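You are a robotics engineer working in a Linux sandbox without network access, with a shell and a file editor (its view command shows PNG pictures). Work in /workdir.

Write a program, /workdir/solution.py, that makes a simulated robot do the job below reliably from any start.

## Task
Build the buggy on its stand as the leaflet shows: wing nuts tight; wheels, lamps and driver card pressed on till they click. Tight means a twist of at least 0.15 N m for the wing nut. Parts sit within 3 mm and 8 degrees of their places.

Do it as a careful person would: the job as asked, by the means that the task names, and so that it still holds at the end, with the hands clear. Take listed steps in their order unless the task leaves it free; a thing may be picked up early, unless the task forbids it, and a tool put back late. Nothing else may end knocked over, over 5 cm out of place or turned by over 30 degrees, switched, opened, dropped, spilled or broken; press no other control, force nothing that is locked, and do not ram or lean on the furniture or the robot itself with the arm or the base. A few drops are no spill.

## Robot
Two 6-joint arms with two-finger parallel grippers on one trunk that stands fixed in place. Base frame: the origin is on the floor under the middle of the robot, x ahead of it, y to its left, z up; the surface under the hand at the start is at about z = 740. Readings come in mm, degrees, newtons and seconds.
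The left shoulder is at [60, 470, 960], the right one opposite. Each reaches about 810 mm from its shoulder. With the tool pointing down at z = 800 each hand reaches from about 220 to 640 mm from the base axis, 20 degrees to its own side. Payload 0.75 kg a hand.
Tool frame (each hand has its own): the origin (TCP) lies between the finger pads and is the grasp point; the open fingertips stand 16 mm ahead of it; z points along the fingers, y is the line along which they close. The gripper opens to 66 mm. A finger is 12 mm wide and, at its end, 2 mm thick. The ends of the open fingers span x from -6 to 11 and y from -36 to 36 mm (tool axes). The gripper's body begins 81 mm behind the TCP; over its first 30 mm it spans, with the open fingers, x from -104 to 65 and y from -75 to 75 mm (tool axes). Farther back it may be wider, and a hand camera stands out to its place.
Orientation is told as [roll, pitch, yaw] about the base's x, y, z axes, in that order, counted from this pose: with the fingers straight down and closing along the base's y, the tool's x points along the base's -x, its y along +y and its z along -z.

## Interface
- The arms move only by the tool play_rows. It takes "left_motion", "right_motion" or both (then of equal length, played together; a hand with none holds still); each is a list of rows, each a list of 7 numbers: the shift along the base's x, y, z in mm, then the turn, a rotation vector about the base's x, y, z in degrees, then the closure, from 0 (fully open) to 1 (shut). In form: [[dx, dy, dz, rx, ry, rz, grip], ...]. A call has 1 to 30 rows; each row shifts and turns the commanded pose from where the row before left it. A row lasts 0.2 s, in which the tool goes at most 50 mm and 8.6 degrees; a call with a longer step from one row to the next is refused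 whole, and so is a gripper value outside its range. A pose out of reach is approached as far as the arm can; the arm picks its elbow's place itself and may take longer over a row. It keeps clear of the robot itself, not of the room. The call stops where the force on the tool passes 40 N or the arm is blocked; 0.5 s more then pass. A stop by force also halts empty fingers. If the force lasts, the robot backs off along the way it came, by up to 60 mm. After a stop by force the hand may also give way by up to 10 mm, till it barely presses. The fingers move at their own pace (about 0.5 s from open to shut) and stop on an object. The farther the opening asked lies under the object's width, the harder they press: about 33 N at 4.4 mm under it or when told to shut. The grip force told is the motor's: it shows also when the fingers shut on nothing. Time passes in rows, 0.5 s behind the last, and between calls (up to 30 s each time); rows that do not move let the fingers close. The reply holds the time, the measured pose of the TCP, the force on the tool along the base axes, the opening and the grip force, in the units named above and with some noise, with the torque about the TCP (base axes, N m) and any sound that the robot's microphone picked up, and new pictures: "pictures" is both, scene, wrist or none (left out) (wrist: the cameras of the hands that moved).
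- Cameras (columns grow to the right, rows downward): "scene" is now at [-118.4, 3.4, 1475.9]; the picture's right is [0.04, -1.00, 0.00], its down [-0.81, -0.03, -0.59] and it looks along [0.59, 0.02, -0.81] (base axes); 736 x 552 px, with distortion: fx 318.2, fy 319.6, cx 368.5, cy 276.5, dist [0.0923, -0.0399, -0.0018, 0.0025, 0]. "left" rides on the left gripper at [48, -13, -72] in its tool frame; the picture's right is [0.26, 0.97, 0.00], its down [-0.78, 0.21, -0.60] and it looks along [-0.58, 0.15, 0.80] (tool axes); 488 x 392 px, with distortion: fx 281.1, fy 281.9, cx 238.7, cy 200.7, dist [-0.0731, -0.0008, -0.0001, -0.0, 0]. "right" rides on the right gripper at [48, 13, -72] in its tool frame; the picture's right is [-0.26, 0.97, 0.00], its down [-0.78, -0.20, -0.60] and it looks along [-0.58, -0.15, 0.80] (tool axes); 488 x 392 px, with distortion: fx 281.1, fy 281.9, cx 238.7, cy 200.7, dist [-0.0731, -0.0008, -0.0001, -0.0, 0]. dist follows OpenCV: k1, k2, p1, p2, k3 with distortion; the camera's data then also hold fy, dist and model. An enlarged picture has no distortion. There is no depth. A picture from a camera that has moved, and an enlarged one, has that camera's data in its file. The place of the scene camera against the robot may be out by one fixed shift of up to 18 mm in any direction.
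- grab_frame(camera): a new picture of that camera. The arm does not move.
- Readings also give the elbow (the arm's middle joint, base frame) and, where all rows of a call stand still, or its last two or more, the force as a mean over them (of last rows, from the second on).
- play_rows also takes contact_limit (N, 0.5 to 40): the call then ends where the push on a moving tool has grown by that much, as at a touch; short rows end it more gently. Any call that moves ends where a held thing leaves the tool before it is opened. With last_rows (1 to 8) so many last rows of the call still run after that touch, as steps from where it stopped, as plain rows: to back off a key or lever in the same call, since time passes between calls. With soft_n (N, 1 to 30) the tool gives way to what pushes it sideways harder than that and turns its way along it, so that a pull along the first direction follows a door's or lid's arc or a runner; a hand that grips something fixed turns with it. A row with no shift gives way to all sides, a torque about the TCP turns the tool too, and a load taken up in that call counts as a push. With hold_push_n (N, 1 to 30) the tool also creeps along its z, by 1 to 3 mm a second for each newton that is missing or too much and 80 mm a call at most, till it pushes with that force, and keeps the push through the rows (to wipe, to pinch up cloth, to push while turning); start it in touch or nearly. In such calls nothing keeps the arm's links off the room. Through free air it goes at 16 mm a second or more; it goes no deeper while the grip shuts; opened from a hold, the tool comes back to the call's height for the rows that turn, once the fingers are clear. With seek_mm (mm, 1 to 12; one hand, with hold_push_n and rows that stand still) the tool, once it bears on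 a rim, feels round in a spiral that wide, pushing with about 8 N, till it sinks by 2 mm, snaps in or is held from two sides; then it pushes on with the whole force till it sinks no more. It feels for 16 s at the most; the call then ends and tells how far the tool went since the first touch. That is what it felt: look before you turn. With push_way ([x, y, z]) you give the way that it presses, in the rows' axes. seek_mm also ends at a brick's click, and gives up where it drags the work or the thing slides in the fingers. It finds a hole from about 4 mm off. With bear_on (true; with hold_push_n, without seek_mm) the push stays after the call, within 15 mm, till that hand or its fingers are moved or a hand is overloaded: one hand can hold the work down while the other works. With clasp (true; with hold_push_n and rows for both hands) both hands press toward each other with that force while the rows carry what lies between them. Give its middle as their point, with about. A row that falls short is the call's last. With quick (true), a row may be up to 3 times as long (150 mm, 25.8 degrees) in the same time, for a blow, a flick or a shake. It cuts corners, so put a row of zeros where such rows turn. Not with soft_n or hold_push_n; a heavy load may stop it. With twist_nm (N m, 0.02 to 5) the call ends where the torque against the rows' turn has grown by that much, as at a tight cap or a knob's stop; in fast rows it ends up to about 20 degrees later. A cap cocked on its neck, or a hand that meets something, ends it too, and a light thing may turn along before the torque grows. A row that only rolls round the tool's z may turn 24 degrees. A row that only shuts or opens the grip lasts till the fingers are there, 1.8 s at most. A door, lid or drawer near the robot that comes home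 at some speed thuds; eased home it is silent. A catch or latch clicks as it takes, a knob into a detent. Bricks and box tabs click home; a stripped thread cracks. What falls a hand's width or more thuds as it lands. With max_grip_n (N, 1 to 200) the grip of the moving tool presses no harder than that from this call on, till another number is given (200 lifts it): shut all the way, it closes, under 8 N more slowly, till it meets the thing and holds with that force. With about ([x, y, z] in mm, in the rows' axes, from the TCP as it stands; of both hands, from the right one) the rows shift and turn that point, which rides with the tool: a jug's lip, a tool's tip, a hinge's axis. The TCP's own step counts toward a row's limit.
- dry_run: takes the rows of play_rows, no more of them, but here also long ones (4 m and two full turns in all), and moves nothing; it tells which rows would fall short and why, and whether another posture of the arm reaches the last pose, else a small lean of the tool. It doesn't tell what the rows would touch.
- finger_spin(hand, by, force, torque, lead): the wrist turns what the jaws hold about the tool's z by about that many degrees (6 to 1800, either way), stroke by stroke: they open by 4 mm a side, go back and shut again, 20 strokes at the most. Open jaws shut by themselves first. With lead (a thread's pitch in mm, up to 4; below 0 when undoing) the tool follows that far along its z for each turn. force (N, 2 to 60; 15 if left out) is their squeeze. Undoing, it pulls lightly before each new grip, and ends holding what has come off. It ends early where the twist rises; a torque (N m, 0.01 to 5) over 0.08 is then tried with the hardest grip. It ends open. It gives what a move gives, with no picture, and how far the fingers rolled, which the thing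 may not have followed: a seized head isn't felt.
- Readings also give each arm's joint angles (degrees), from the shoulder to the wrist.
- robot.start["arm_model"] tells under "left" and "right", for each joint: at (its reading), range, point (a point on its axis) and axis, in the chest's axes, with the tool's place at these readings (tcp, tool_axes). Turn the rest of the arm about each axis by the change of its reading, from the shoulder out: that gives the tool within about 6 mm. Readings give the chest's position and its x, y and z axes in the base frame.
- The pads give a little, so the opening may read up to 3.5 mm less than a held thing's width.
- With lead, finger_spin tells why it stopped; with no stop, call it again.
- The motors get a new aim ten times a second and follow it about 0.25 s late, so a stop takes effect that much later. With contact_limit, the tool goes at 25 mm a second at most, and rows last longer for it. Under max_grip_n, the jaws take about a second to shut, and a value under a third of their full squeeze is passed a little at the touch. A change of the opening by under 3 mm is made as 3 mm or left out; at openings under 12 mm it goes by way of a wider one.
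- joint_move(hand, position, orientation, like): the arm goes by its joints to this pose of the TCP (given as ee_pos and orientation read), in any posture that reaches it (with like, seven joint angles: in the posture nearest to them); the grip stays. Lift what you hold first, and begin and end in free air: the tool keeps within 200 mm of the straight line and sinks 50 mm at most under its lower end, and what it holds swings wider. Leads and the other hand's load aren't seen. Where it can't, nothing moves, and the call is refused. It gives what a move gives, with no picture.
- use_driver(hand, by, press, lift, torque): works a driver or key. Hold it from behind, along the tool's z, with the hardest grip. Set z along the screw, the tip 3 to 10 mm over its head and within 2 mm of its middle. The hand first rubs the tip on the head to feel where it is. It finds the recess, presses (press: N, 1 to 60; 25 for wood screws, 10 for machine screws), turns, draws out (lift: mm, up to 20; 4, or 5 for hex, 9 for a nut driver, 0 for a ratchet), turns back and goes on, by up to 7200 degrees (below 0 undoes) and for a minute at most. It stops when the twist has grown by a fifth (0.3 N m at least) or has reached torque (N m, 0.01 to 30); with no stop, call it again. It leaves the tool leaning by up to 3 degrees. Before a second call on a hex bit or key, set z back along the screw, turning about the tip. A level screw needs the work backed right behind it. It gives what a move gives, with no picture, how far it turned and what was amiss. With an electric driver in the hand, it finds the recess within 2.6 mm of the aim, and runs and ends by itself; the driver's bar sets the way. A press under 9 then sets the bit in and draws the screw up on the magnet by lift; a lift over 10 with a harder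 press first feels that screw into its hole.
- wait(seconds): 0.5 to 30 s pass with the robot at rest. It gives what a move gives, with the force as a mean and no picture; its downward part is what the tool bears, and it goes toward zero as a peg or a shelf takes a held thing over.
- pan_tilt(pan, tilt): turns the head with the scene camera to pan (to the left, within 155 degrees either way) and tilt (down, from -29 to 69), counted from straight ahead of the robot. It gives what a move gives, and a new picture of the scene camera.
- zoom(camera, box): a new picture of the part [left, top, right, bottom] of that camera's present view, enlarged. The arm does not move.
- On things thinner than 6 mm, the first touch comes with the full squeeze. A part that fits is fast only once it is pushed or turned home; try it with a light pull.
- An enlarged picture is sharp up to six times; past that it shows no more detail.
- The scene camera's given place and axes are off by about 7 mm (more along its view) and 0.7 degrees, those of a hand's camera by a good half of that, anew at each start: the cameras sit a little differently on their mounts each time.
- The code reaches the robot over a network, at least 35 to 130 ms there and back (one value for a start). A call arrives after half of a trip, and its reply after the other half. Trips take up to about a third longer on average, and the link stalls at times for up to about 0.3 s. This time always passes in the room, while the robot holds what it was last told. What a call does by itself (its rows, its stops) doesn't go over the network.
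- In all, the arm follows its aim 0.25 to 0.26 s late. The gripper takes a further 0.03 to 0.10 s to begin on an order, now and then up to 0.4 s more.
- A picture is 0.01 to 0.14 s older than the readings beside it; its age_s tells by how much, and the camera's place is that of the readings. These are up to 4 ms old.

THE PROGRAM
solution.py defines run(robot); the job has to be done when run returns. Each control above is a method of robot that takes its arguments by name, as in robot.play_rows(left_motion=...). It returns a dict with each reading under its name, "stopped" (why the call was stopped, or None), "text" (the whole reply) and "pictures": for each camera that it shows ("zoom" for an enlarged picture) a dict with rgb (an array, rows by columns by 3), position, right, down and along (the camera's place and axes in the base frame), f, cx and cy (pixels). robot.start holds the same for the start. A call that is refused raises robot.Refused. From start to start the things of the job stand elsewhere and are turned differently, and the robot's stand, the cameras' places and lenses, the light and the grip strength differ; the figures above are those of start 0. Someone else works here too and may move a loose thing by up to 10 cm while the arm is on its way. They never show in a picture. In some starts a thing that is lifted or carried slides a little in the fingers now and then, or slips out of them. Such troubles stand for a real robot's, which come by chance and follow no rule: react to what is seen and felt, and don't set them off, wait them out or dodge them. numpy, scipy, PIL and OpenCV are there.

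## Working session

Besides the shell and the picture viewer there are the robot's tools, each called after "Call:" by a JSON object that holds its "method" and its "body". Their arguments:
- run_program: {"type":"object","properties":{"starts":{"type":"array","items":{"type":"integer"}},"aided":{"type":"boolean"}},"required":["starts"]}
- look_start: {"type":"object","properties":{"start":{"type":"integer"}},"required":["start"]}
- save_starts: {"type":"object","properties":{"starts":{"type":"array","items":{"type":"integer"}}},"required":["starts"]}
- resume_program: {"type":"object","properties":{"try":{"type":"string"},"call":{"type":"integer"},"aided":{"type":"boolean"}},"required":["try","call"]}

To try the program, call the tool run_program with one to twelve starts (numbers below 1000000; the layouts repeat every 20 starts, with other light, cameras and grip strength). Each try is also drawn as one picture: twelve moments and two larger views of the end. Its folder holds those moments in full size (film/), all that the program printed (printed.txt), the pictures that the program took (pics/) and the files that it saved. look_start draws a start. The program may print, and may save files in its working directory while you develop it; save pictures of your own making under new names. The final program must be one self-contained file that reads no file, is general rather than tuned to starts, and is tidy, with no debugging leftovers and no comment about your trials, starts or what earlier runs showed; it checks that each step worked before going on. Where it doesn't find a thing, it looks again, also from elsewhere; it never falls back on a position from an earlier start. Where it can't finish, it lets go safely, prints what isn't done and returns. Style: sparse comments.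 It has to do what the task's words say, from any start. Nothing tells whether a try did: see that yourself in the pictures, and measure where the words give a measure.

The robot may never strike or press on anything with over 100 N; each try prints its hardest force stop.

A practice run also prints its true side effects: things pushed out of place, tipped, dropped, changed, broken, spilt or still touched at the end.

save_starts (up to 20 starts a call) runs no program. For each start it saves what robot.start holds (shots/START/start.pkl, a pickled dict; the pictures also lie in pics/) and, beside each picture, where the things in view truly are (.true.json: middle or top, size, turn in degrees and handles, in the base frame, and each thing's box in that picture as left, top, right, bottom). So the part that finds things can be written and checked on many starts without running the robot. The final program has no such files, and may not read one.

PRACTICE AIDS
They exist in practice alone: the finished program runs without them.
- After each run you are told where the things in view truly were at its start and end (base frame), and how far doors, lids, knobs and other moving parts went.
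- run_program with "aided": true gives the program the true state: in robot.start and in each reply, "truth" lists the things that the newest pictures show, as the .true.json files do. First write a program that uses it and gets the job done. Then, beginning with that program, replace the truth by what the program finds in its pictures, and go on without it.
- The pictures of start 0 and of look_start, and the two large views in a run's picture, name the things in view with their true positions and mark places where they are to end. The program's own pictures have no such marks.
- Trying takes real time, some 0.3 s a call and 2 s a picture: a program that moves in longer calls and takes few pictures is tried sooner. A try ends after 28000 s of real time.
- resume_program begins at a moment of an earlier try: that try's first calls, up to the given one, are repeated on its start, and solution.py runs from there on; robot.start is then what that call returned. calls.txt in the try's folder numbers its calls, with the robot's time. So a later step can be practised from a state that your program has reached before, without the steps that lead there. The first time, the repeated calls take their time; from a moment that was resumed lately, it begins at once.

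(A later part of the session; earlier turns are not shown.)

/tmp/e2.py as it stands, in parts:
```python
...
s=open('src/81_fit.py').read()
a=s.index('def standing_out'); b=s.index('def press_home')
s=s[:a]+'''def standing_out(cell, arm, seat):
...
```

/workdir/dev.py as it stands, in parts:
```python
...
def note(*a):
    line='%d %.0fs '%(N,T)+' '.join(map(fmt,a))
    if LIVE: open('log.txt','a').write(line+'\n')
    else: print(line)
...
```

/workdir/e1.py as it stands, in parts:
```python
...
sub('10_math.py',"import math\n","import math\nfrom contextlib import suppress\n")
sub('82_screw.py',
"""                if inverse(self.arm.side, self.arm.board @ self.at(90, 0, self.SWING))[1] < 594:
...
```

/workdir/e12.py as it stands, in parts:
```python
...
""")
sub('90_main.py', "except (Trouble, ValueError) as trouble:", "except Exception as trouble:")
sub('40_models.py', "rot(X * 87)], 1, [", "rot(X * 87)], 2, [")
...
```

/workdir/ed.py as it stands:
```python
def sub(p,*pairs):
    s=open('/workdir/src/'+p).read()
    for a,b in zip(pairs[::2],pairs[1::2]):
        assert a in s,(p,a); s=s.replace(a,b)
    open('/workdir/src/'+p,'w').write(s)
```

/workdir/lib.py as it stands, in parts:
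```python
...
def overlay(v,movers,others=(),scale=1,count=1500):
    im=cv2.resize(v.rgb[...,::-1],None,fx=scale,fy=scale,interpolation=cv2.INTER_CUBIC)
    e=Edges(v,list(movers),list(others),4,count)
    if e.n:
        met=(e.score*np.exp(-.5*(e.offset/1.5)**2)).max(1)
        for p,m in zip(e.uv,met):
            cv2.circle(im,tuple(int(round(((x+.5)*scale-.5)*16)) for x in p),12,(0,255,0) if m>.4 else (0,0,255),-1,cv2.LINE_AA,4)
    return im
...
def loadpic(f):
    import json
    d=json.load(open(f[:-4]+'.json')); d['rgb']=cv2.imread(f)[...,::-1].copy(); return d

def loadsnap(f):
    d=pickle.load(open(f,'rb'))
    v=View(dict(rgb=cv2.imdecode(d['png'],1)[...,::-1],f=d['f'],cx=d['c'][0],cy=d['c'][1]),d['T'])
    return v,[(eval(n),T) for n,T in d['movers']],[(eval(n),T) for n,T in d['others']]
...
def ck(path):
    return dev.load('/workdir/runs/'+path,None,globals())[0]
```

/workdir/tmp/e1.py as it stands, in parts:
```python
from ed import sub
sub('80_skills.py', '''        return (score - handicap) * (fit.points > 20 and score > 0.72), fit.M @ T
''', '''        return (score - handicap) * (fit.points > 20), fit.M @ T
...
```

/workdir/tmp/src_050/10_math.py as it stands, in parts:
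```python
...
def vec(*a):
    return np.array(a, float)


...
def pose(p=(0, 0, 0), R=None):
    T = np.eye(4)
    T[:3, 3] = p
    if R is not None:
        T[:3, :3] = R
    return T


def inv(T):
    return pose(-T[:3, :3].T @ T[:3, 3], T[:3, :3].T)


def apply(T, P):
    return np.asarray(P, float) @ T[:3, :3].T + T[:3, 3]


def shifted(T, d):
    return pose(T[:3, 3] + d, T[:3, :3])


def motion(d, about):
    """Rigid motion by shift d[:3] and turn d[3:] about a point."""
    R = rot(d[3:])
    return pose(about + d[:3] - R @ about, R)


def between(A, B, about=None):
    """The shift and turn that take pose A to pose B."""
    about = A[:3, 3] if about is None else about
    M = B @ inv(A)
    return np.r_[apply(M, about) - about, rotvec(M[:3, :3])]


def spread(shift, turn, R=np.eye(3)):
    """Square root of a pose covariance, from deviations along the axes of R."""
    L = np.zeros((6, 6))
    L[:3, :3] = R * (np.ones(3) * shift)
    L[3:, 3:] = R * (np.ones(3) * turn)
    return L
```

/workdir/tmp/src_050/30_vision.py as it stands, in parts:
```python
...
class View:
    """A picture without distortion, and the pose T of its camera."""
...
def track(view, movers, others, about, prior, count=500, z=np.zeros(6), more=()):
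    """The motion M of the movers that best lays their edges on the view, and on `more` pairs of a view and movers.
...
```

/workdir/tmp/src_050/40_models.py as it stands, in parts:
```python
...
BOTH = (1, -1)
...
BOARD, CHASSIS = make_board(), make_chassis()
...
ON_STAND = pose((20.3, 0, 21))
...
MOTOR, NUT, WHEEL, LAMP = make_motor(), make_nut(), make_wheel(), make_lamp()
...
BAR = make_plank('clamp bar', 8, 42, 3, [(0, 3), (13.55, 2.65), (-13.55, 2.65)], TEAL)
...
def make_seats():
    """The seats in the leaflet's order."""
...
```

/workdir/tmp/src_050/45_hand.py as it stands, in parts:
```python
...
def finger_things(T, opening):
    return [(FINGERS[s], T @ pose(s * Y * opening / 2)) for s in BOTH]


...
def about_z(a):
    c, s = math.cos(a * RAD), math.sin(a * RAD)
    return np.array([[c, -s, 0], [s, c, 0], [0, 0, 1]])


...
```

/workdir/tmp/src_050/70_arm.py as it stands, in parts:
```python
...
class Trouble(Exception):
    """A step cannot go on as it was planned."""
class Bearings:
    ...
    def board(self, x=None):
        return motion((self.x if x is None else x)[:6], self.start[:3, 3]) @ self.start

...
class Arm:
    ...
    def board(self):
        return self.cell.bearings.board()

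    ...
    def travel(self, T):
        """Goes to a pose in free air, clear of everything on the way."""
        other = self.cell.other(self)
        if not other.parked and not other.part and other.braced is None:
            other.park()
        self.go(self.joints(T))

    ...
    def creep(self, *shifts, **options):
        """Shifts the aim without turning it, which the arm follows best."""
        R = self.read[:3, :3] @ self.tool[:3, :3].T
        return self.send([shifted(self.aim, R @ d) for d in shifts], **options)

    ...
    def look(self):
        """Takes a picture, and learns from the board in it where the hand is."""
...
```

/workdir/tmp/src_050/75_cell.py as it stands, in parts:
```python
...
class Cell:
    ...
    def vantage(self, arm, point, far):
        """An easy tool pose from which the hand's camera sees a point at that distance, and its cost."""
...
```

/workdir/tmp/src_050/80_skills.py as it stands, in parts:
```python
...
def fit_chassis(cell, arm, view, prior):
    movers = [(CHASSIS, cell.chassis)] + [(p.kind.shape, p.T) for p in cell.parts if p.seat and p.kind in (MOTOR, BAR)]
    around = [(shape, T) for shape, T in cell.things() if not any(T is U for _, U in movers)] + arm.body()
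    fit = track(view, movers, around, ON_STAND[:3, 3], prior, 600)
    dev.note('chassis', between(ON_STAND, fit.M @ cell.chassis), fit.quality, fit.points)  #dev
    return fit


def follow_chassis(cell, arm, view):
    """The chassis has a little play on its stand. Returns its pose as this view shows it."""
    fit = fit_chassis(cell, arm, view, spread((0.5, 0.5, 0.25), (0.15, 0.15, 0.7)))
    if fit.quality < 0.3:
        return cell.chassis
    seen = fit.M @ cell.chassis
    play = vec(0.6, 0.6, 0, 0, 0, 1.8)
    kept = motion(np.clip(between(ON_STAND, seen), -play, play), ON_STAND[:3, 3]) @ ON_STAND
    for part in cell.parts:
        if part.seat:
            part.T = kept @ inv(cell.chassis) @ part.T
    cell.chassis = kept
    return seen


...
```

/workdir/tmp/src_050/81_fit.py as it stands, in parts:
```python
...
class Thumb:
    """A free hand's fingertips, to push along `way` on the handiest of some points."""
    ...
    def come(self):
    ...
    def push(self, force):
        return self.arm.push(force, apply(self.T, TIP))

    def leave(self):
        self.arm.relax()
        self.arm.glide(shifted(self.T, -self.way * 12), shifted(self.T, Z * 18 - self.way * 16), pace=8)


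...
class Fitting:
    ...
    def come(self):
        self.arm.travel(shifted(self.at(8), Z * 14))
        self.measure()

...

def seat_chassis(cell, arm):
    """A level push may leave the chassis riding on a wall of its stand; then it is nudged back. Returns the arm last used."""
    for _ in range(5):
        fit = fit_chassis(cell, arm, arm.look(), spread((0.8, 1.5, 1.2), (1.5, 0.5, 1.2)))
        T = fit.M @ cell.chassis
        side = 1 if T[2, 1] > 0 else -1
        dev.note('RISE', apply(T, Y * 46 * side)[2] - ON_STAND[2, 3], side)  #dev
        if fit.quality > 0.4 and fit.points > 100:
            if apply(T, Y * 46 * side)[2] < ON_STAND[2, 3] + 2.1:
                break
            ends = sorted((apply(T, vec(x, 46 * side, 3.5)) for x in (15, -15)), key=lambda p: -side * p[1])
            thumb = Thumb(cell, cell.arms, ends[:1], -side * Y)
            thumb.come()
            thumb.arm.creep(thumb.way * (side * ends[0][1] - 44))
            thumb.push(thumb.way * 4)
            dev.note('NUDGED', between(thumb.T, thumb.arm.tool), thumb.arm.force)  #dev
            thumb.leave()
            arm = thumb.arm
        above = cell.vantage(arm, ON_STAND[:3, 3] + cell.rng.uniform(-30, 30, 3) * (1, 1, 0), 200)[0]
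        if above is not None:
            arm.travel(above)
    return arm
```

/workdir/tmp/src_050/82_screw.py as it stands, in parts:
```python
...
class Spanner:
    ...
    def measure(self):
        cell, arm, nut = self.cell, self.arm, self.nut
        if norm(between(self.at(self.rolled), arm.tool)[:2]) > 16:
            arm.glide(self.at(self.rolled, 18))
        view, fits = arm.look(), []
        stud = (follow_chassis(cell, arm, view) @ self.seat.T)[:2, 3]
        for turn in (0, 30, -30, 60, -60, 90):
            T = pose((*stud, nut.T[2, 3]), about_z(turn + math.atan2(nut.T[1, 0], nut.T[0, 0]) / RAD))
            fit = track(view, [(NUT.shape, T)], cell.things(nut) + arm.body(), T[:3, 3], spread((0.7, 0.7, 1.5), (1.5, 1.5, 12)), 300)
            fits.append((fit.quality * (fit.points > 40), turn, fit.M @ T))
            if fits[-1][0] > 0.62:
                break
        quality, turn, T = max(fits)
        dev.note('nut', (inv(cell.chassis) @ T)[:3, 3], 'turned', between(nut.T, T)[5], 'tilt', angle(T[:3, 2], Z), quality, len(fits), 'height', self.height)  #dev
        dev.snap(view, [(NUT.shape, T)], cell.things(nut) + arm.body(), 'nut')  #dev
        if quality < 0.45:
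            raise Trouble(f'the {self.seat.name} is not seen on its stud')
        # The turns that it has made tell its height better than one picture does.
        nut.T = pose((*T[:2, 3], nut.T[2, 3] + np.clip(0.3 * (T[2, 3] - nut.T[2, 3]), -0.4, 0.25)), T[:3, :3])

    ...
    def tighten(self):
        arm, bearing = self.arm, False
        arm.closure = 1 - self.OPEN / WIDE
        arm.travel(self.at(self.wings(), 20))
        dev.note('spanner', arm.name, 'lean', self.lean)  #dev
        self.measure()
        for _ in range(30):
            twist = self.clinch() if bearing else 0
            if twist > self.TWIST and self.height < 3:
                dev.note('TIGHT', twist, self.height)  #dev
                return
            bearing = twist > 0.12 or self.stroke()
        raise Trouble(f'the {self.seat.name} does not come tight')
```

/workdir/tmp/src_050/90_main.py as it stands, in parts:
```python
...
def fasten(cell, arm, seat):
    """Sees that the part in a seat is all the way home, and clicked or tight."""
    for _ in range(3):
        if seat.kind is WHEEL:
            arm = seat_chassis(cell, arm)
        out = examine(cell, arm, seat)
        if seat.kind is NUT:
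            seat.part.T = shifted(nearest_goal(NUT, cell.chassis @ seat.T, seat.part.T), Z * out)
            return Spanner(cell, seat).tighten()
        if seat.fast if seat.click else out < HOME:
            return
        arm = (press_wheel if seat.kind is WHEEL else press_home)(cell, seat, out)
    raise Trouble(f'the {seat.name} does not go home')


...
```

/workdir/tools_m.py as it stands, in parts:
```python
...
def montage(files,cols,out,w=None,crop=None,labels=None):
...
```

```bash
cd /workdir; for r in 046_start55 046_start56 046_start70 046_start83 047_start47 047_start57 047_start59 047_start98 045_start50 045_start52 045_start54 045_start63; do echo == $r; grep -n "spanner\|TIGHT\|STOP\| swing \|RISE\|NUDGED" runs/$r/log.txt | awk '/spanner/{print $4,$5,$6,$7} /TIGHT/{print "  TIGHT",$4,$5,"swings",n; n=0} / swing /{n++} /NUDGED/{print "  NUDGED"}' | tr '\n' ' '; echo; done; grep -B3 -A28 "STOP" runs/047_start57/log.txt | grep -v " look " | sed -n 1,60p | cut -c1-200
```

```text
== 046_start55
left lean 8    TIGHT 0.34 -0.41 swings 5 left lean 0    TIGHT 0.37 -0.63 swings 11 
== 046_start56
left lean 0    TIGHT 0.37 -0.00 swings 4 left lean 0    TIGHT 0.34 1.70 swings 4   NUDGED 
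== 046_start70
left lean 9    TIGHT 0.33 -0.14 swings 6 left lean 0    TIGHT 0.42 -0.27 swings 5 
== 046_start83
left lean 10    TIGHT 0.39 -0.32 swings 11 left lean 0    TIGHT 0.35 -0.32 swings 4 
== 047_start47
left lean 0    TIGHT 0.34 -0.17 swings 4 left lean 0    TIGHT 0.32 -0.26 swings 3 
== 047_start57
left lean 4    TIGHT 0.36 -0.27 swings 3 left lean 0    TIGHT 0.35 -0.43 swings 4 
== 047_start59
left lean 12  left lean 13    TIGHT 0.41 0.41 swings 15 left lean 0    TIGHT 0.34 0.19 swings 5 
== 047_start98
left lean 0    TIGHT 0.36 -0.26 swings 4 left lean 0    TIGHT 0.47 -0.77 swings 3 
== 045_start50
left lean 10  left lean 10  left lean 10  left lean 10  left lean 10  left lean 9  left lean 10  
== 045_start52
left lean 4    TIGHT 0.53 0.00 swings 5 left lean 0    TIGHT 0.34 -0.07 swings 3 
== 045_start54
left lean 6    TIGHT 0.32 0.15 swings 5 left lean 0    TIGHT 0.38 0.19 swings 10 
== 045_start63

306 473s nut [55.0 0.1 28.1] turned 0.39 tilt 0.35 0.78 1 height -0.40
307 475s came [0.3 0.7 2.4]
308 476s engaged [0.4 0.8 0.5 -0.1 -0.3 -0.0]
309 486s STOP stopped in row 21 (left hand): the torque grew by the amount asked; the commanded pose is now the measured one
309 486s key stopped in row 21 (left hand) the torque grew by the amount asked; the commanded pose is now the measured one
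311 488s rolled -64.80 83.59 off [1.1 1.0 0.0] w 17.30 twist 0.03 over 5.55
316 494s chassis [-0.5 0.7 -0.2 -0.1 -0.3 -1.6] 0.61 342.08
316 494s nut [55.5 -0.3 28.9] turned 0.64 tilt 0.66 0.71 1 height -0.59
318 497s came [-1.4 0.5 -9.7]
323 502s swing -16.67 twist 0.01 idle 0.13 off [0.3 -0.8 0.2 -0.1 -0.2 0.0] F [-13.2 12.6 0.1] w 16.50 over 5.04
324 503s swing -8.33 twist 0.16 idle 0.13 off [0.2 -1.7 0.9 -0.2 -0.3 0.1] F [-6.9 6.1 0.2] w 16.50 over 5.65
325 504s swing 0.00 twist 0.36 idle 0.13 off [-0.2 -1.9 0.9 -0.2 -0.2 0.7] F [-17.1 14.9 1.6] w 17.00 over 5.67
330 509s chassis [-0.5 0.6 -0.1 -0.2 -0.3 -1.6] 0.61 359.56
330 509s nut [55.1 0.3 28.3] turned 1.83 tilt 1.35 0.77 1 height -0.36
330 509s TIGHT 0.36 -0.27
330 509s leg wing nut left 9.62 False lean 8.48 open 44.00 [0.0 0.0 1.0]
333 518s part wing nut [-4.4 1.2 -0.2 -0.3 -1.8 -10.3] 0.11 114.98 0 True 0.15
333 518s part wing nut [6.1 -0.3 0.0 0.1 -0.0 -10.0] 0.05 109.69 0.03 True 0.08
333 518s part wing nut [6.9 9.4 0.0 -0.1 0.3 -14.8] 0.07 110.63 0.03 True 0.10
333 518s part wing nut [-4.9 7.6 -0.0 -0.0 -0.4 -10.4] 0.12 125.69 0.03 True 0.15
333 518s part wing nut [-6.4 -4.6 -0.3 -0.1 -2.1 9.6] 0.12 106.69 0.03 True 0.17
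333 518s part wing nut [-7.0 -8.1 -0.1 0.0 -0.6 8.4] 0.12 102.69 0.03 True 0.17
333 518s part wing nut [3.6 -7.9 -0.0 -0.4 -0.2 2.6] 0.07 101.10 0.03 True 0.10
333 518s part wing nut [-14.8 1.2 0.5 -16.1 -12.7 18.3] 0.16 139.76 0.15 False 0.21
333 518s part wing nut [-15.0 7.9 1.9 -13.9 -13.6 14.7] 0.15 139.64 0.15 False 0.18
333 518s part wing nut [1.3 -94.6 0.1 9.3 -4.7 -15.0] 0.69 52.51 0.10 True 0.99
333 518s part wing nut [1.3 -94.6 0.1 9.2 -4.9 -15.3] 0.69 52.51 0.10 True 0.99
333 518s leg wing nut left 11.93 False lean 9.79 open 38.00 [0.0 0.0 1.0]
--
455 771s nut [-55.6 -0.0 28.2] turned -0.48 tilt 0.77 0.77 1 height 0.24
456 773s came [0.8 0.2 0.4]
456 773s engaged [0.8 0.2 0.4 -0.1 -0.2 -0.1]
457 781s STOP stopped in row 19 (left hand): the torque grew by the amount asked; the commanded pose is now the measured one
457 781s key stopped in row 19 (left hand) the torque grew by the amount asked; the commanded pose is now the measured one
459 782s rolled -158.80 -29.94 off [-0.2 0.9 0.1] w 15.70 twist -0.06 over 6.04
463 786s chassis [-0.1 0.3 -0.2 0.1 -0.1 -1.6] 0.56 251.37
463 786s nut [-55.6 -0.3 28.0] turned -1.55 tilt 1.64 0.74 1 height -0.08
465 789s came [-0.9 -1.1 3.7]
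468 792s swing -16.67 twist 0.04 idle 0.12 off [-0.3 0.1 -0.6 0.1 -0.1 0.2] F [-2.3 3.6 2.3] w 15.70 over 4.83
469 793s swing -8.33 twist 0.15 idle 0.12 off [-0.9 0.4 -1.7 0.4 0.5 0.7] F [-7.2 7.2 2.9] w 17.00 over 3.72
470 794s swing 0.00 twist 0.29 idle 0.12 off [-0.7 0.6 -1.8 0.2 0.3 1.0] F [8.8 -12.9 -3.7] w 17.60 over 3.66
471 795s swing 8.33 twist 0.35 idle 0.12 off [-0.5 0.9 -1.8 0.2 0.2 1.2] F [-6.5 10.4 -1.6] w 17.80 over 3.66
475 799s chassis [-0.1 0.1 -0.2 0.1 -0.1 -1.7] 0.59 270.50
475 799s nut [-55.4 -0.1 27.5] turned 1.54 tilt 1.34 0.81 1 height -0.22
475 799s TIGHT 0.35 -0.43
475 799s leg wheel left 0.23 True lean 14.74 open 66.00 [0.0 0.0 1.0]
477 804s part wheel [1.4 0.1 0.5 -1.0 0.5 0.5] 0.71 199.79 0 False 1.01
477 804s part wheel [1.3 0.1 0.6 -0.8 11.3 0.6] 0.71 205.54 0.03 True 1.01
477 804s part wheel [1.3 0.1 0.6 -0.8 11.3 0.6] 0.71 205.54 0.03 True 1.01
477 804s part wheel [1.4 0.1 0.4 -1.0 2.8 0.5] 0.71 200.87 0.03 False 1.01
477 804s part wheel [1.4 0.1 0.3 -1.0 3.0 0.5] 0.70 200.66 0.03 False 1.00
479 806s part wheel [-0.0 0.1 -0.1 -0.1 1.8 0.2] 0.70 169.90 0 False 1.00
482 809s pinch off [-0.1 -0.1 -0.4 0.1 0.2 -0.3]
483 811s width 50.50 52
485 812s load [-0.0 0.0 -0.2 0.5 0.3 0.2] 0.72 136.30 0.31
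--
650 991s push 15 down 0.00 hold 21.28 gone [-0.1 3.9 0.1] rise -0.42 F [-3.0 -18.7 10.2] [-0.4 6.8 28.6] [0.5 0.7 -0.2]
652 992s push 18 down 0.00 hold 20.80 gone [-0.2 4.0 -0.0] rise -0.53 F [-6.2 -25.1 12.1] [-0.3 8.6 29.3] [0.6 0.8 -0.2]
654 994s push 21 down 0.00 hold 19.76 gone [-0.1 4.4 -0.3] rise -0.84 F [-3.9 -26.6 12.6] [-4.2 12.0 27.5] [0.8 1.1 -0.2]
656 996s STOP stopped in row 1 (right hand): the force on the tool passed its limit at 40 N (the readings are from after the stop); the commanded pose is now the measured one
```

```bash
cd /workdir; sed -n 20,103p src/83_board.py; cat > t100.py <<'EOF'
from lib import *
d='/workdir/runs/050_start129/pics/'
seats=make_seats(); rng=np.random.default_rng(0)
def group(C): return [(CHASSIS,C)]+[(s.kind.shape,C@s.T) for s in seats[:6]]
def fingers(v):
    cam=pose((48,-13,-72),np.array([[.26,.97,0],[-.78,.21,-.6],[-.58,.15,.8]]).T)
    return finger_things(v.T@inv(cam),21)
ims=[]; B=None
for n in (383,391,405,422,432,447):
    p=loadpic(d+'%d_zoom.png'%n); v=View(p); cam=v.T.copy(); best=None
    for k in range(60 if B is None else 14):
        B0=(pose((rng.uniform(410,450),rng.uniform(-20,20),749+rng.uniform(-8,8)),about_z(rng.uniform(-6,6))) if B is None else B)
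        v.T=inv(B0)@cam
        movers=[(BOARD,np.eye(4))]+(group(ON_STAND) if n<400 else []); others=fingers(v)+([] if n<400 else [(s,shifted(T,Z*2)) for s,T in group(ON_STAND)])
        f=track(v,movers,others,vec(75,0,40),spread(5 if B is None else 3,1.2),z=rng.normal(size=6)*(k>0))
        if best is None or f.quality*(f.points>40)>best[0]: best=f.quality,inv(f.M)@v.T
    v.T=best[1]
    if n<400: B=cam@inv(v.T)
    out=[]
    for k in range(12):
        f=track(v,group(ON_STAND),[(BOARD,np.eye(4))]+fingers(v),apply(ON_STAND,X*55),spread((2,2,2),(3,2,4)),600,z=rng.normal(size=6)*(k>0))
        out.append((f.quality,k,f.M))
    q,k,M=max(out)
    f=track(v,group(ON_STAND),[(BOARD,np.eye(4))]+fingers(v),ON_STAND[:3,3],spread((0.5, 0.5, 0.25), (0.15, 0.15, 0.7)),600)
    g=track(v,group(ON_STAND),[(BOARD,np.eye(4))]+fingers(v),ON_STAND[:3,3],spread((0.8, 1.5, 1.2), (1.5, 0.5, 1.2)),600)
    print(n,'board',round(best[0],2),between(np.eye(4),cam@inv(v.T)),'chassis',round(q,2),between(ON_STAND,M@ON_STAND),'first',round(out[0][0],2),'| tight',round(f.quality,2),between(ON_STAND,f.M@ON_STAND),'| seat',round(g.quality,2),between(ON_STAND,g.M@ON_STAND),flush=True)
    ims.append(overlay(v,[(BOARD,np.eye(4))]+group(M@ON_STAND),fingers(v),1.5))
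montage(ims,3,'/workdir/tmp/a.png')
EOF
time ./r t100.py
```

```text
def haul(arm, shift):
    """Moves a hand that takes the board along. Returns how far it went."""
    start, opening = arm.tool, arm.opening
    arm.glide(shifted(start, shift * 0.03), shifted(start, shift), pace=4, free=False)
    for _ in range(4):
        short = (shift - (arm.tool - start)[:3, 3]) * (1, 1, 0)
        dev.note('slid', between(start, arm.tool), 'w', arm.opening, 'F', arm.force)  #dev
        if short @ unit(shift) < 8 or arm.opening < opening - 4 or arm.creep(*np.outer(np.arange(1, 7) / 6, short), free=False):
            break
    arm.send([forward(arm.side, arm.q + arm.play.lead(arm.q))[0]], free=False)
    return (arm.tool - start)[:3, 3] * (1, 1, 0)


def pull(cell, shift):
    """Draws the board over the table."""
    arm, hold = handhold(cell, shift)
    dev.note('slide', shift, arm.name, hold.room, 'lean', angle(hold.T[:3, 2], -Z), hold.opening, hold.back)  #dev
    arm.closure = 1 - hold.opening / WIDE
    arm.travel(shifted(hold.T, hold.back * 28 + Z * 8))
    arm.look()
    arm.glide(shifted(hold.T, hold.back * 22), shifted(hold.T, hold.back * 9))
    arm.look()
    arm.glide(shifted(hold.T, hold.back * 1.5), pace=4)
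    if arm.settle(hold.T, hold.back) < 4:
        arm.grip(0)
    dev.note('hold off', between(hold.T, arm.tool), 'w', arm.opening)  #dev
    gone = haul(arm, shift) if 35 < arm.opening < 43 else np.zeros(3)
    held = 35 < arm.opening < 43
    let_go(arm, hold)
    cell.slid(gone * held)
    if not held:
        raise Trouble('the stand was not held')


def wanted_shift(cell):
    """How the board has to slide for both arms to work at the rear of the chassis."""
    x, y = apply(cell.arms[0].board @ ON_STAND, (55, 0, 0))[:2]
    aside = np.clip(np.clip(y, -110, 110) - y, -22 + cell.table[1, 3], 22 + cell.table[1, 3])
    off = min(abs(y + aside), 130)
    easy = 60 + min(math.sqrt(712 ** 2 - (470 + off) ** 2), math.sqrt(625 ** 2 - (470 - off) ** 2))
    return vec(np.clip(max(easy, 472) - x, cell.table[0, 3] - 140, 0), aside, 0)


def in_the_way(part):
    """Whether the board would push a part along, or might shed it, as it is drawn near."""
    x, y = part.centre[:2]
    points = apply(part.T, part.kind.shape.points)
    beside = abs(y) > MAT[1] and abs(points[:, 1]).min() < MAT[1] + 10 and x < 100
    ahead = x < 14 - MAT[0] or x < 0 and points[:, 2].min() < -2
    return not part.seat and (beside or ahead and abs(points[:, 1]).min() < MAT[1] + 10)


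def draw_near(cell):
    """Draws the board toward the robot where the chassis is out of easy reach."""
    for _ in range(3):
        shift = wanted_shift(cell)
        if norm(shift) < 32:
            return
        for part in filter(in_the_way, cell.parts):
            leg = make_plan(cell, part, None)
            if leg or part.centre[0] < -MAT[0]:
                put_aside(cell, pick(cell, part, None, leg).arm)
        pull(cell, shift)
        cell.survey()
        for arm in cell.arms:
            cell.orient(arm)
        cell.sweep()


def put_back(cell):
    """Pushes the board back to near where it lay."""
    for _ in range(3):
        shift = cell.table[:3, 3].copy()
        if norm(shift) < 32 or shift[0] < 12:
            return
        shift[1] = np.clip(shift[1], -0.35 * shift[0], 0.35 * shift[0])
        thumb = Thumb(cell, cell.arms, [vec(-92.5, 0, 8)], X)
        thumb.come()
        gone = haul(thumb.arm, shift)
        thumb.T = thumb.arm.tool
        thumb.leave()
        cell.slid(gone)
        cell.overview()
383 board 0.57 [409.74   5.77 745.26   1.47  -3.2    0.82] chassis 0.55 [-0.01  0.65 -1.58  0.41 -1.13 -0.9 ] first 0.55 | tight 0.5 [-0.07  0.43 -0.37  0.04 -0.06 -0.84] | seat 0.55 [-0.03  0.55 -1.21  0.25 -0.72 -0.86]
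391 board 0.58 [409.5    5.5  745.26   1.57  -3.25   0.86] chassis 0.55 [-0.01  0.46 -1.05  0.66 -0.58 -1.04] first 0.55 | tight 0.54 [-0.11  0.38 -0.41  0.05 -0.05 -1.08] | seat 0.53 [-0.02  0.42 -0.93  0.51 -0.44 -1.02]
405 board 0.69 [405.13   5.71 744.04   2.02  -2.62   0.99] chassis 0.6 [ 2.21 -1.34  2.41 -3.07 -1.94 -5.52] first 0.59 | tight 0.22 [ 0.36  0.64  0.56 -0.13  0.17 -2.34] | seat 0.61 [ 2.14 -1.31  2.38 -2.89 -1.74 -5.49]
422 board 0.69 [406.87   7.66 742.85   2.31  -2.76   1.37] chassis 0.64 [ 2.05 -1.88  2.42 -2.24 -1.7  -6.77] first 0.63 | tight 0.25 [ 1.09  0.7   0.05 -0.01  0.1  -3.01] | seat 0.62 [ 2.03 -1.88  2.35 -2.36 -1.48 -6.77]
432 board 0.7 [405.66   5.88 743.97   2.1   -2.8    1.26] chassis 0.61 [ 2.98 -2.2   2.91 -2.73 -1.81 -7.66] first 0.6 | tight 0.18 [ 1.02  1.29 -0.03 -0.04  0.07 -2.75] | seat 0.38 [ 2.28 -1.41  1.69 -4.27 -1.13 -6.24]
447 board 0.66 [410.15   5.56 744.13   1.61  -3.32   1.17] chassis 0.11 [ 0.67 -0.21 -2.97 -1.33 -1.2  -1.82] first 0.11 | tight 0.1 [-0.2  -0.9  -0.48 -0.06  0.07  0.21] | seat 0.11 [ 0.28 -0.84 -1.74 -0.34  0.26  0.09]
real	0m13.183s
user	0m12.381s
sys	0m0.678s
```

View /workdir/tmp/a.png

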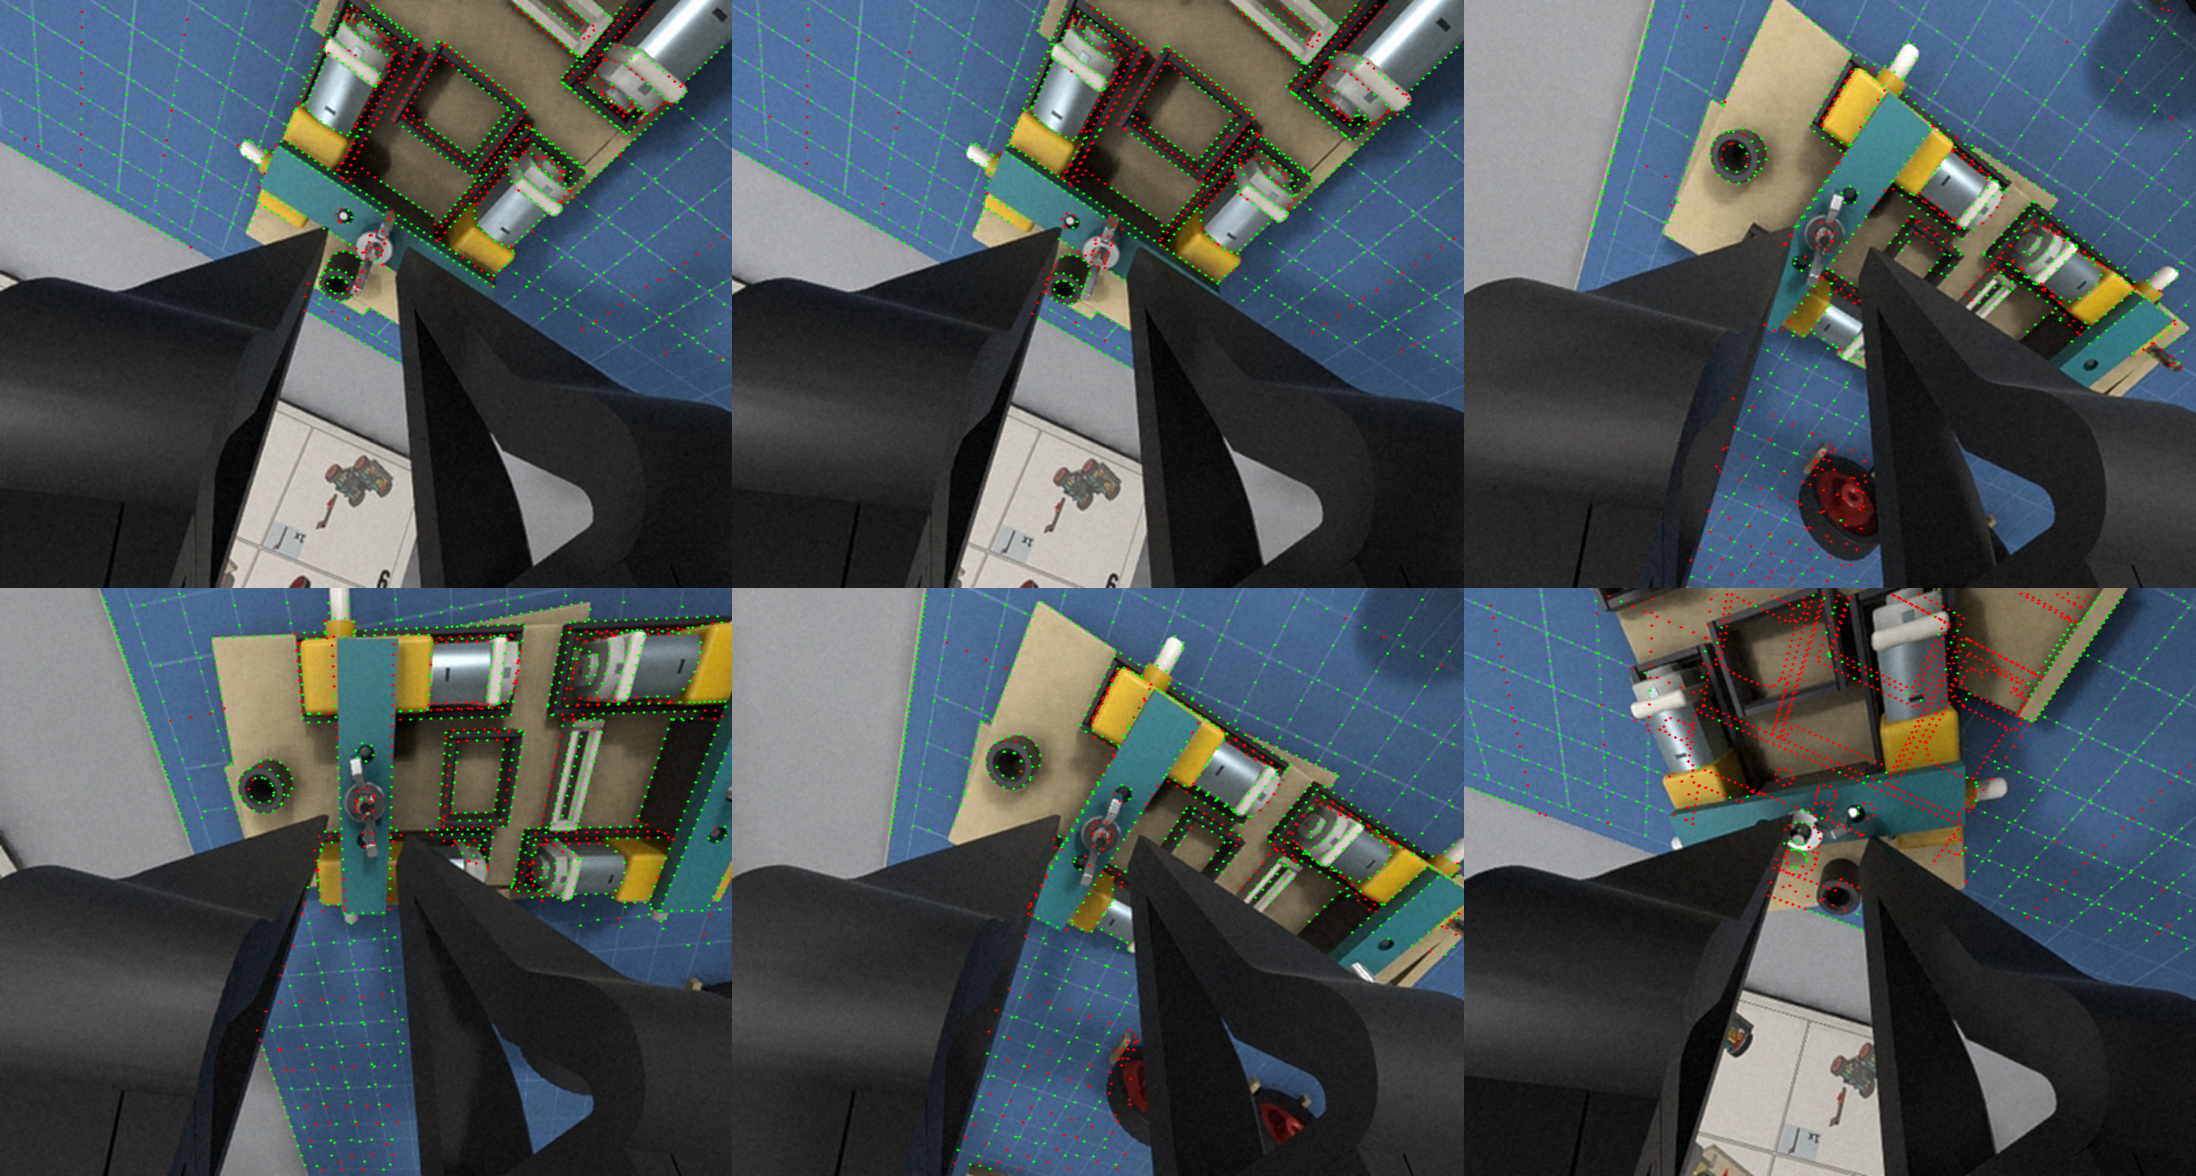

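```bash
cd /workdir; cat > e13.py <<'EOF'
from ed import sub
import re
s=open('/workdir/src/81_fit.py').read()
i=s.index('def seat_chassis')
s=s[:i]+'''def overhang(T):
    """For a chassis at T that rides on walls of its stand: by how much it stands out, at which point, and which way."""
    off, (end, side) = between(ON_STAND, T), np.where(T[2, :2] > 0, 1, -1)
    if abs(off[5]) > 3.5:
        spots = [(vec(97 * a, 46 * b, -4), Y * b) for a in BOTH for b in BOTH]
    elif off[2] + 105 * abs(T[2, 0]) > 2.1 and off[0] * end > 1.4:
        spots = [(vec(105.2 * end, 32 * b, -3), X * end) for b in BOTH]
    elif off[2] + 46 * abs(T[2, 1]) > 2.1:
        spots = [(vec(15 * a, 46 * side, 3.5), Y * side) for a in BOTH]
    else:
        return None
    return max((((apply(T, p) - apply(ON_STAND, p)) @ way, apply(T, p), way) for p, way in spots), key=lambda s: s[0])


def locate_chassis(cell, arm, view):
    """The pose of the chassis, also where it has left its place on the stand. None if it is not seen well."""
    fit = fit_chassis(cell, arm, view, spread((0.8, 1.5, 1.2), (1.5, 0.5, 1.2)))
    if fit.quality < 0.5:
        wide = fit_chassis(cell, arm, view, spread(2.2, (3, 2, 4.5)))
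        fit = wide if wide.quality > max(fit.quality + 0.1, 0.48) else fit
    return fit.M @ cell.chassis if fit.quality > 0.4 and fit.points > 100 else None


def nudge_chassis(cell, T):
    """Pushes a chassis at T back where it stands out most. Returns the arm that did."""
    (out, point, way), seated = overhang(T), cell.chassis
    move_chassis(cell, T)
    try:
        thumb = Thumb(cell, cell.arms, [point], -way)
        thumb.come()
    finally:
        move_chassis(cell, seated)
    thumb.arm.creep(-way * (out + 2))
    thumb.push(-way * 4)
    dev.note('NUDGED', out, point, way, between(thumb.T, thumb.arm.tool), thumb.arm.force)  #dev
    thumb.leave()
    return thumb.arm


def seat_chassis(cell, arm):
    """A level push or a twist may leave the chassis riding on its stand; then it is nudged back. Returns the arm last used."""
    for _ in range(6):
        T = locate_chassis(cell, arm, arm.look())
        if T is not None:
            dev.note('RISE', between(ON_STAND, T))  #dev
            if not overhang(T):
                break
            arm = nudge_chassis(cell, T)
        above = cell.vantage(arm, ON_STAND[:3, 3] + cell.rng.uniform(-30, 30, 3) * (1, 1, 0), 200)[0]
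        if above is not None:
            arm.travel(above)
    return arm
'''
open('/workdir/src/81_fit.py','w').write(s)
sub('80_skills.py', '''def follow_chassis(cell, arm, view):''', '''def move_chassis(cell, T):
    for part in cell.parts:
        if part.seat:
            part.T = T @ inv(cell.chassis) @ part.T
    cell.chassis = T


def follow_chassis(cell, arm, view):''',
'''    kept = motion(np.clip(between(ON_STAND, seen), -play, play), ON_STAND[:3, 3]) @ ON_STAND
    for part in cell.parts:
        if part.seat:
            part.T = kept @ inv(cell.chassis) @ part.T
    cell.chassis = kept
''', '''    move_chassis(cell, motion(np.clip(between(ON_STAND, seen), -play, play), ON_STAND[:3, 3]) @ ON_STAND)
''')
EOF
PYTHONPATH=. python e13.py
cat > t101.py <<'EOF'
from lib import *
from multiprocessing import Pool
class C: pass
def one(f):
    v,movers,others=loadsnap(f)
    ch=[T for s,T in others if s is CHASSIS][0]
    mv=[(s,T) for s,T in others if s is CHASSIS or (s in (MOTOR.shape,BAR.shape) and abs(T[0,3]-20)<90 and abs(T[1,3])<50 and T[2,3]>20)]
    ot=[(s,T) for s,T in others+movers if not any(T is U for _,U in mv)]
    g=globals()
    g['fit_chassis']=lambda cell,arm,view,prior: track(view,mv,ot,ON_STAND[:3,3],prior,600)
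    c=C(); c.chassis=ch
    T=locate_chassis(c,None,v)
    tight=g['fit_chassis'](c,None,v,spread((0.5, 0.5, 0.25), (0.15, 0.15, 0.7))).quality
    if T is None: return f,None,None,tight
    off=between(ON_STAND,T)
    return f,np.r_[off,off[2]+105*abs(T[2,0]),off[2]+46*abs(T[2,1])],overhang(T),tight
fs=sorted(glob.glob('/workdir/runs/04[5-7]_*/dbg/*_nut.pkl'))
pl=[f for f in sorted(glob.glob('/workdir/runs/04[5-7]_*/dbg/*_placed.pkl')) if loadsnap(f)[1][0][0] in (NUT.shape,WHEEL.shape)]
for name,L in (('nut',fs),('placed',pl)):
    R=Pool(4).map(one,L)
    A=np.array([r[1] for r in R if r[1] is not None])
    print(name,len(L),'unseen',sum(r[1] is None for r in R),'max',A.max(0),'min',A.min(0),'tight q min',np.sort([r[3] for r in R])[:6])
    for r in R:
        if r[2]: print('  ',r[0][14:],r[1],r[2],round(r[3],2))
EOF
time ./r t101.py
```

```text
multiprocessing.pool.RemoteTraceback: 
"""
Traceback (most recent call last):
  File "/workdir/t101.py", line 12, in one
    T=locate_chassis(c,None,v)
  File "/workdir/src/81_fit.py", line 348, in locate_chassis
    fit = fit_chassis(cell, arm, view, spread((0.8, 1.5, 1.2), (1.5, 0.5, 1.2)))
  File "/workdir/src/80_skills.py", line 74, in fit_chassis
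    movers = [(CHASSIS, cell.chassis)] + [(p.kind.shape, p.T) for p in cell.parts if p.seat and p.kind in (MOTOR, BAR)]
                                                                       ^^^^^^^^^^
AttributeError: 'C' object has no attribute 'parts'
"""

The above exception was the direct cause of the following exception:

Traceback (most recent call last):
  File "/workdir/t101.py", line 20, in <module>
    R=Pool(4).map(one,L)
AttributeError: 'C' object has no attribute 'parts'

real	0m1.704s
user	0m1.226s
sys	0m0.408s
```

```bash
cd /workdir; sed -i 's/g=globals()/g=locate_chassis.__globals__/' t101.py; time ./r t101.py
```

```text
nut 336 unseen 0 max [0.77 1.13 2.   1.68 0.85 1.08 2.7  3.9 ] min [-0.62 -3.94 -1.94 -2.44 -1.11 -2.02 -0.83 -1.65] tight q min [0.45 0.47 0.47 0.48 0.48 0.48]
   046_start56/dbg/0502_nut.pkl [ 0.21  0.83  1.76 -2.07 -0.41 -1.75  2.57  3.41] (np.float64(-0.5556439244795683), array([ 34.07, -45.44,  28.03]), array([-0., -1., -0.])) 0.49
   046_start56/dbg/0517_nut.pkl [ 0.05  0.46  1.03 -2.27  0.24 -2.02  1.4   2.85] (np.float64(-0.1298395728449293), array([ 33.74, -45.87,  27.3 ]), array([-0., -1., -0.])) 0.5
   046_start56/dbg/0550_nut.pkl [ 0.33 -0.85  1.41 -2.18  0.23 -1.01  1.78  3.16] (np.float64(0.9432478733409724), array([ 34.83, -46.94,  27.6 ]), array([-0., -1., -0.])) 0.53
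   046_start56/dbg/0555_nut.pkl [ 0.45 -2.34  1.74 -2.27  0.4  -0.18  2.47  3.56] (np.float64(2.215801832076366), array([ 35.64, -48.22,  27.95]), array([-0., -1., -0.])) 0.52
   046_start56/dbg/0561_nut.pkl [ 0.58 -3.21  2.   -2.36  0.24  0.28  2.46  3.9 ] (np.float64(3.0996627332845037), array([  6.12, -49.1 ,  28.46]), array([-0., -1., -0.])) 0.48
   046_start56/dbg/0566_nut.pkl [ 0.34 -3.85  1.77 -2.41  0.4  -0.52  2.47  3.71] (np.float64(3.794504444303115), array([ 35.25, -49.79,  28.1 ]), array([-0., -1., -0.])) 0.47
   046_start56/dbg/0573_nut.pkl [ 0.34 -2.63  1.91 -2.29  0.36 -0.45  2.56  3.75] (np.float64(2.5753677413215996), array([ 35.31, -48.58,  28.16]), array([-0., -1., -0.])) 0.52
   046_start56/dbg/0580_nut.pkl [ 0.39 -3.23  1.69 -2.34  0.43 -0.3   2.47  3.57] (np.float64(3.129720641698505), array([ 35.48, -49.13,  27.96]), array([-0., -1., -0.])) 0.5
   046_start56/dbg/0585_nut.pkl [ 0.18 -3.94  1.56 -2.1   0.44 -0.76  2.33  3.25] (np.float64(3.975864265877874), array([ 34.9 , -49.98,  27.63]), array([-0., -1., -0.])) 0.49
   046_start56/dbg/0591_nut.pkl [ 0.28 -2.74  1.85 -2.18  0.35 -0.63  2.47  3.61] (np.float64(2.7371243569611394), array([ 35.1 , -48.74,  28.02]), array([-0., -1., -0.])) 0.5
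   046_start56/dbg/0597_nut.pkl [ 0.31 -3.9   1.81 -2.44  0.41 -0.7   2.53  3.77] (np.float64(3.8973953226133276), array([ 35.08, -49.9 ,  28.16]), array([-0., -1., -0.])) 0.49
   046_start56/dbg/0603_nut.pkl [ 0.37 -1.93  1.93 -2.43  0.43 -0.28  2.7   3.88] (np.float64(1.813254421880167), array([ 35.48, -47.81,  28.26]), array([-0., -1., -0.])) 0.51
   046_start56/dbg/0608_nut.pkl [ 0.2  -2.36  1.63 -2.19  0.37 -0.77  2.29  3.4 ] (np.float64(2.3885272807041673), array([ 34.92, -48.39,  27.8 ]), array([-0., -1., -0.])) 0.49
   046_start56/dbg/0614_nut.pkl [ 0.21 -2.61  1.8  -2.34  0.46 -0.91  2.62  3.68] (np.float64(2.663456451265475), array([ 34.82, -48.66,  28.07]), array([-0., -1., -0.])) 0.5
   046_start56/dbg/0619_nut.pkl [ 0.31 -2.47  1.73 -2.17  0.29 -0.44  2.24  3.48] (np.float64(2.423853500279499), array([ 35.28, -48.42,  27.9 ]), array([-0., -1., -0.])) 0.5
   046_start56/dbg/0627_nut.pkl [ 0.17 -3.46  1.42 -1.89  0.22 -1.51  1.78  2.94] (np.float64(3.6984781740259365), array([ 34.27, -49.7 ,  27.39]), array([-0., -1., -0.])) 0.56
   046_start56/dbg/0643_nut.pkl [-0.05 -0.89  1.17 -2.08  0.47 -1.42  1.98  2.84] (np.float64(1.0896030302889486), array([ 34.14, -47.09,  27.23]), array([-0., -1., -0.])) 0.54
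placed 79 unseen 7 max [1.   2.5  1.38 1.01 0.65 1.86 1.79 3.18] min [-0.55 -1.01 -1.47 -2.24 -1.01 -2.26 -0.78 -1.26] tight q min [0. 0. 0. 0. 0. 0.]
   046_start56/dbg/0548_placed.pkl [ 0.33 -0.82  1.38 -2.24  0.25 -1.01  1.79  3.18] (np.float64(0.9097016370072879), array([ 34.84, -46.91,  27.62]), array([-0., -1., -0.])) 0.53
real	0m30.065s
user	0m53.982s
sys	0m3.809s
```

```bash
cd /workdir; a=$(awk '$2>255{print $1; exit}' runs/050_start108/calls.txt); python - <<'EOF'
for s in (106,108):
    L=[l.split() for l in open('/workdir/runs/050_start%d/calls.txt'%s)]
    print(s,[(l[0],l[1]) for l in L if l[3]=='pan_tilt'])
EOF
```

```text
106 [('5', '8.6'), ('63', '106.3'), ('327', '463.9'), ('415', '576.8'), ('1150', '1674.7')]
108 [('5', '9.0'), ('61', '101.8'), ('463', '738.9'), ('552', '861.0'), ('1097', '1626.9')]
```

```bash
cd /workdir; cat > e14.py <<'EOF'
from ed import sub
sub('82_screw.py', """        view, fits = arm.look(), []
""", """        view, fits = arm.look(), []
        chassis = locate_chassis(cell, arm, view)
        if chassis is not None and overhang(chassis):
            raise Trouble('the chassis rides up on its stand')
""", "arm, bearing = self.arm, False", "arm, bearing = self.arm, self.height < 1")
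sub('90_main.py', """        if seat.kind is WHEEL:
            arm = seat_chassis""", """        if seat.kind in (NUT, WHEEL):
            arm = seat_chassis""")
EOF
PYTHONPATH=. python e14.py
cat > t102.py <<'EOF'
from lib import *
import time
for run,tag in (('047_start59','in rear wing nut'),('046_start83','in front wing nut'),('046_start56','in rear wing nut')):
    l=[l for l in open('/workdir/runs/'+run+'/log.txt') if 'CHECKPOINT '+tag in l][0]
    cell=ck(run+'/ck_%s.pkl'%l.split()[0]); print(run,cell.bearings.board()[:2,3])
    for off in ([2.2,-1.3,2.4,-3,-1.9,-5.5],[-2.2,1.3,2.4,3,1.9,-5.5],[4,0,1.5,0,-.8,.5],[-3,0,1.5,0,.8,.5],[0,-3,1.5,-2,0,-1],[0,3,1.5,2,0,-1]):
        T=motion(np.array(off,float),ON_STAND[:3,3])@ON_STAND
        out,point,way=overhang(T); seated=cell.chassis; move_chassis(cell,T); t=time.time()
        try: print(off,round(out,1),way,end=' '); th=Thumb(cell,cell.arms,[point],-way)
        except Trouble as e: print('NO',e)
        move_chassis(cell,seated)
EOF
./r t102.py; ./r t79.py 050_start106 245 330 7
```

```text
047_start59 [458.85  50.26]
[2.2, -1.3, 2.4, -3, -1.9, -5.5] 10.4 [-0. -1. -0.] 0 0s thumb right 2.31 [114.7 -59.4 25.2] lean 38.00
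[-2.2, 1.3, 2.4, 3, 1.9, -5.5] 10.4 [0. 1. 0.] 0 0s thumb left 1.53 [-74.1 57.8 25.2] lean 25.00
[4, 0, 1.5, 0, -0.8, 0.5] 4.3 [1. 0. 0.] NO no fingertip gets to where it has to press
[-3, 0, 1.5, 0, 0.8, 0.5] 3.3 [-1. -0. -0.] 0 0s thumb left 1.42 [-89.6 31.1 21.0] lean 25.00
[0, -3, 1.5, -2, 0, -1] 3.1 [-0. -1. -0.] 0 0s thumb right 1.54 [34.5 -50.3 27.6] lean 38.00
[0, 3, 1.5, 2, 0, -1] 3.1 [0. 1. 0.] 0 0s thumb left 1.41 [6.1 50.5 27.6] lean 25.00
046_start83 [448.43  51.77]
[2.2, -1.3, 2.4, -3, -1.9, -5.5] 10.4 [-0. -1. -0.] 0 0s thumb right 2.20 [114.7 -59.4 25.2] lean 38.00
[-2.2, 1.3, 2.4, 3, 1.9, -5.5] 10.4 [0. 1. 0.] 0 0s thumb left 1.53 [-74.1 57.8 25.2] lean 25.00
[4, 0, 1.5, 0, -0.8, 0.5] 4.3 [1. 0. 0.] NO no fingertip gets to where it has to press
[-3, 0, 1.5, 0, 0.8, 0.5] 3.3 [-1. -0. -0.] 0 0s thumb left 1.42 [-89.6 31.1 21.0] lean 25.00
[0, -3, 1.5, -2, 0, -1] 3.1 [-0. -1. -0.] 0 0s thumb right 1.48 [34.5 -50.3 27.6] lean 38.00
[0, 3, 1.5, 2, 0, -1] 3.1 [0. 1. 0.] 0 0s thumb left 1.41 [6.1 50.5 27.6] lean 25.00
046_start56 [425.56 104.69]
[2.2, -1.3, 2.4, -3, -1.9, -5.5] 10.4 [-0. -1. -0.] 0 0s thumb right 3.21 [114.7 -59.7 25.2] lean 50.00
[-2.2, 1.3, 2.4, 3, 1.9, -5.5] 10.4 [0. 1. 0.] 0 0s thumb left 1.53 [-74.1 57.8 25.2] lean 25.00
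[4, 0, 1.5, 0, -0.8, 0.5] 4.3 [1. 0. 0.] 0 0s thumb left 4.91 [133.7 -31.1 21.0] lean 25.00
[-3, 0, 1.5, 0, 0.8, 0.5] 3.3 [-1. -0. -0.] 0 0s thumb left 1.42 [-89.6 31.1 21.0] lean 25.00
[0, -3, 1.5, -2, 0, -1] 3.1 [-0. -1. -0.] 0 0s thumb right 1.91 [34.5 -51.5 27.6] lean 38.00
[0, 3, 1.5, 2, 0, -1] 3.1 [0. 1. 0.] 0 0s thumb left 1.41 [6.1 50.5 27.6] lean 25.00
30
```

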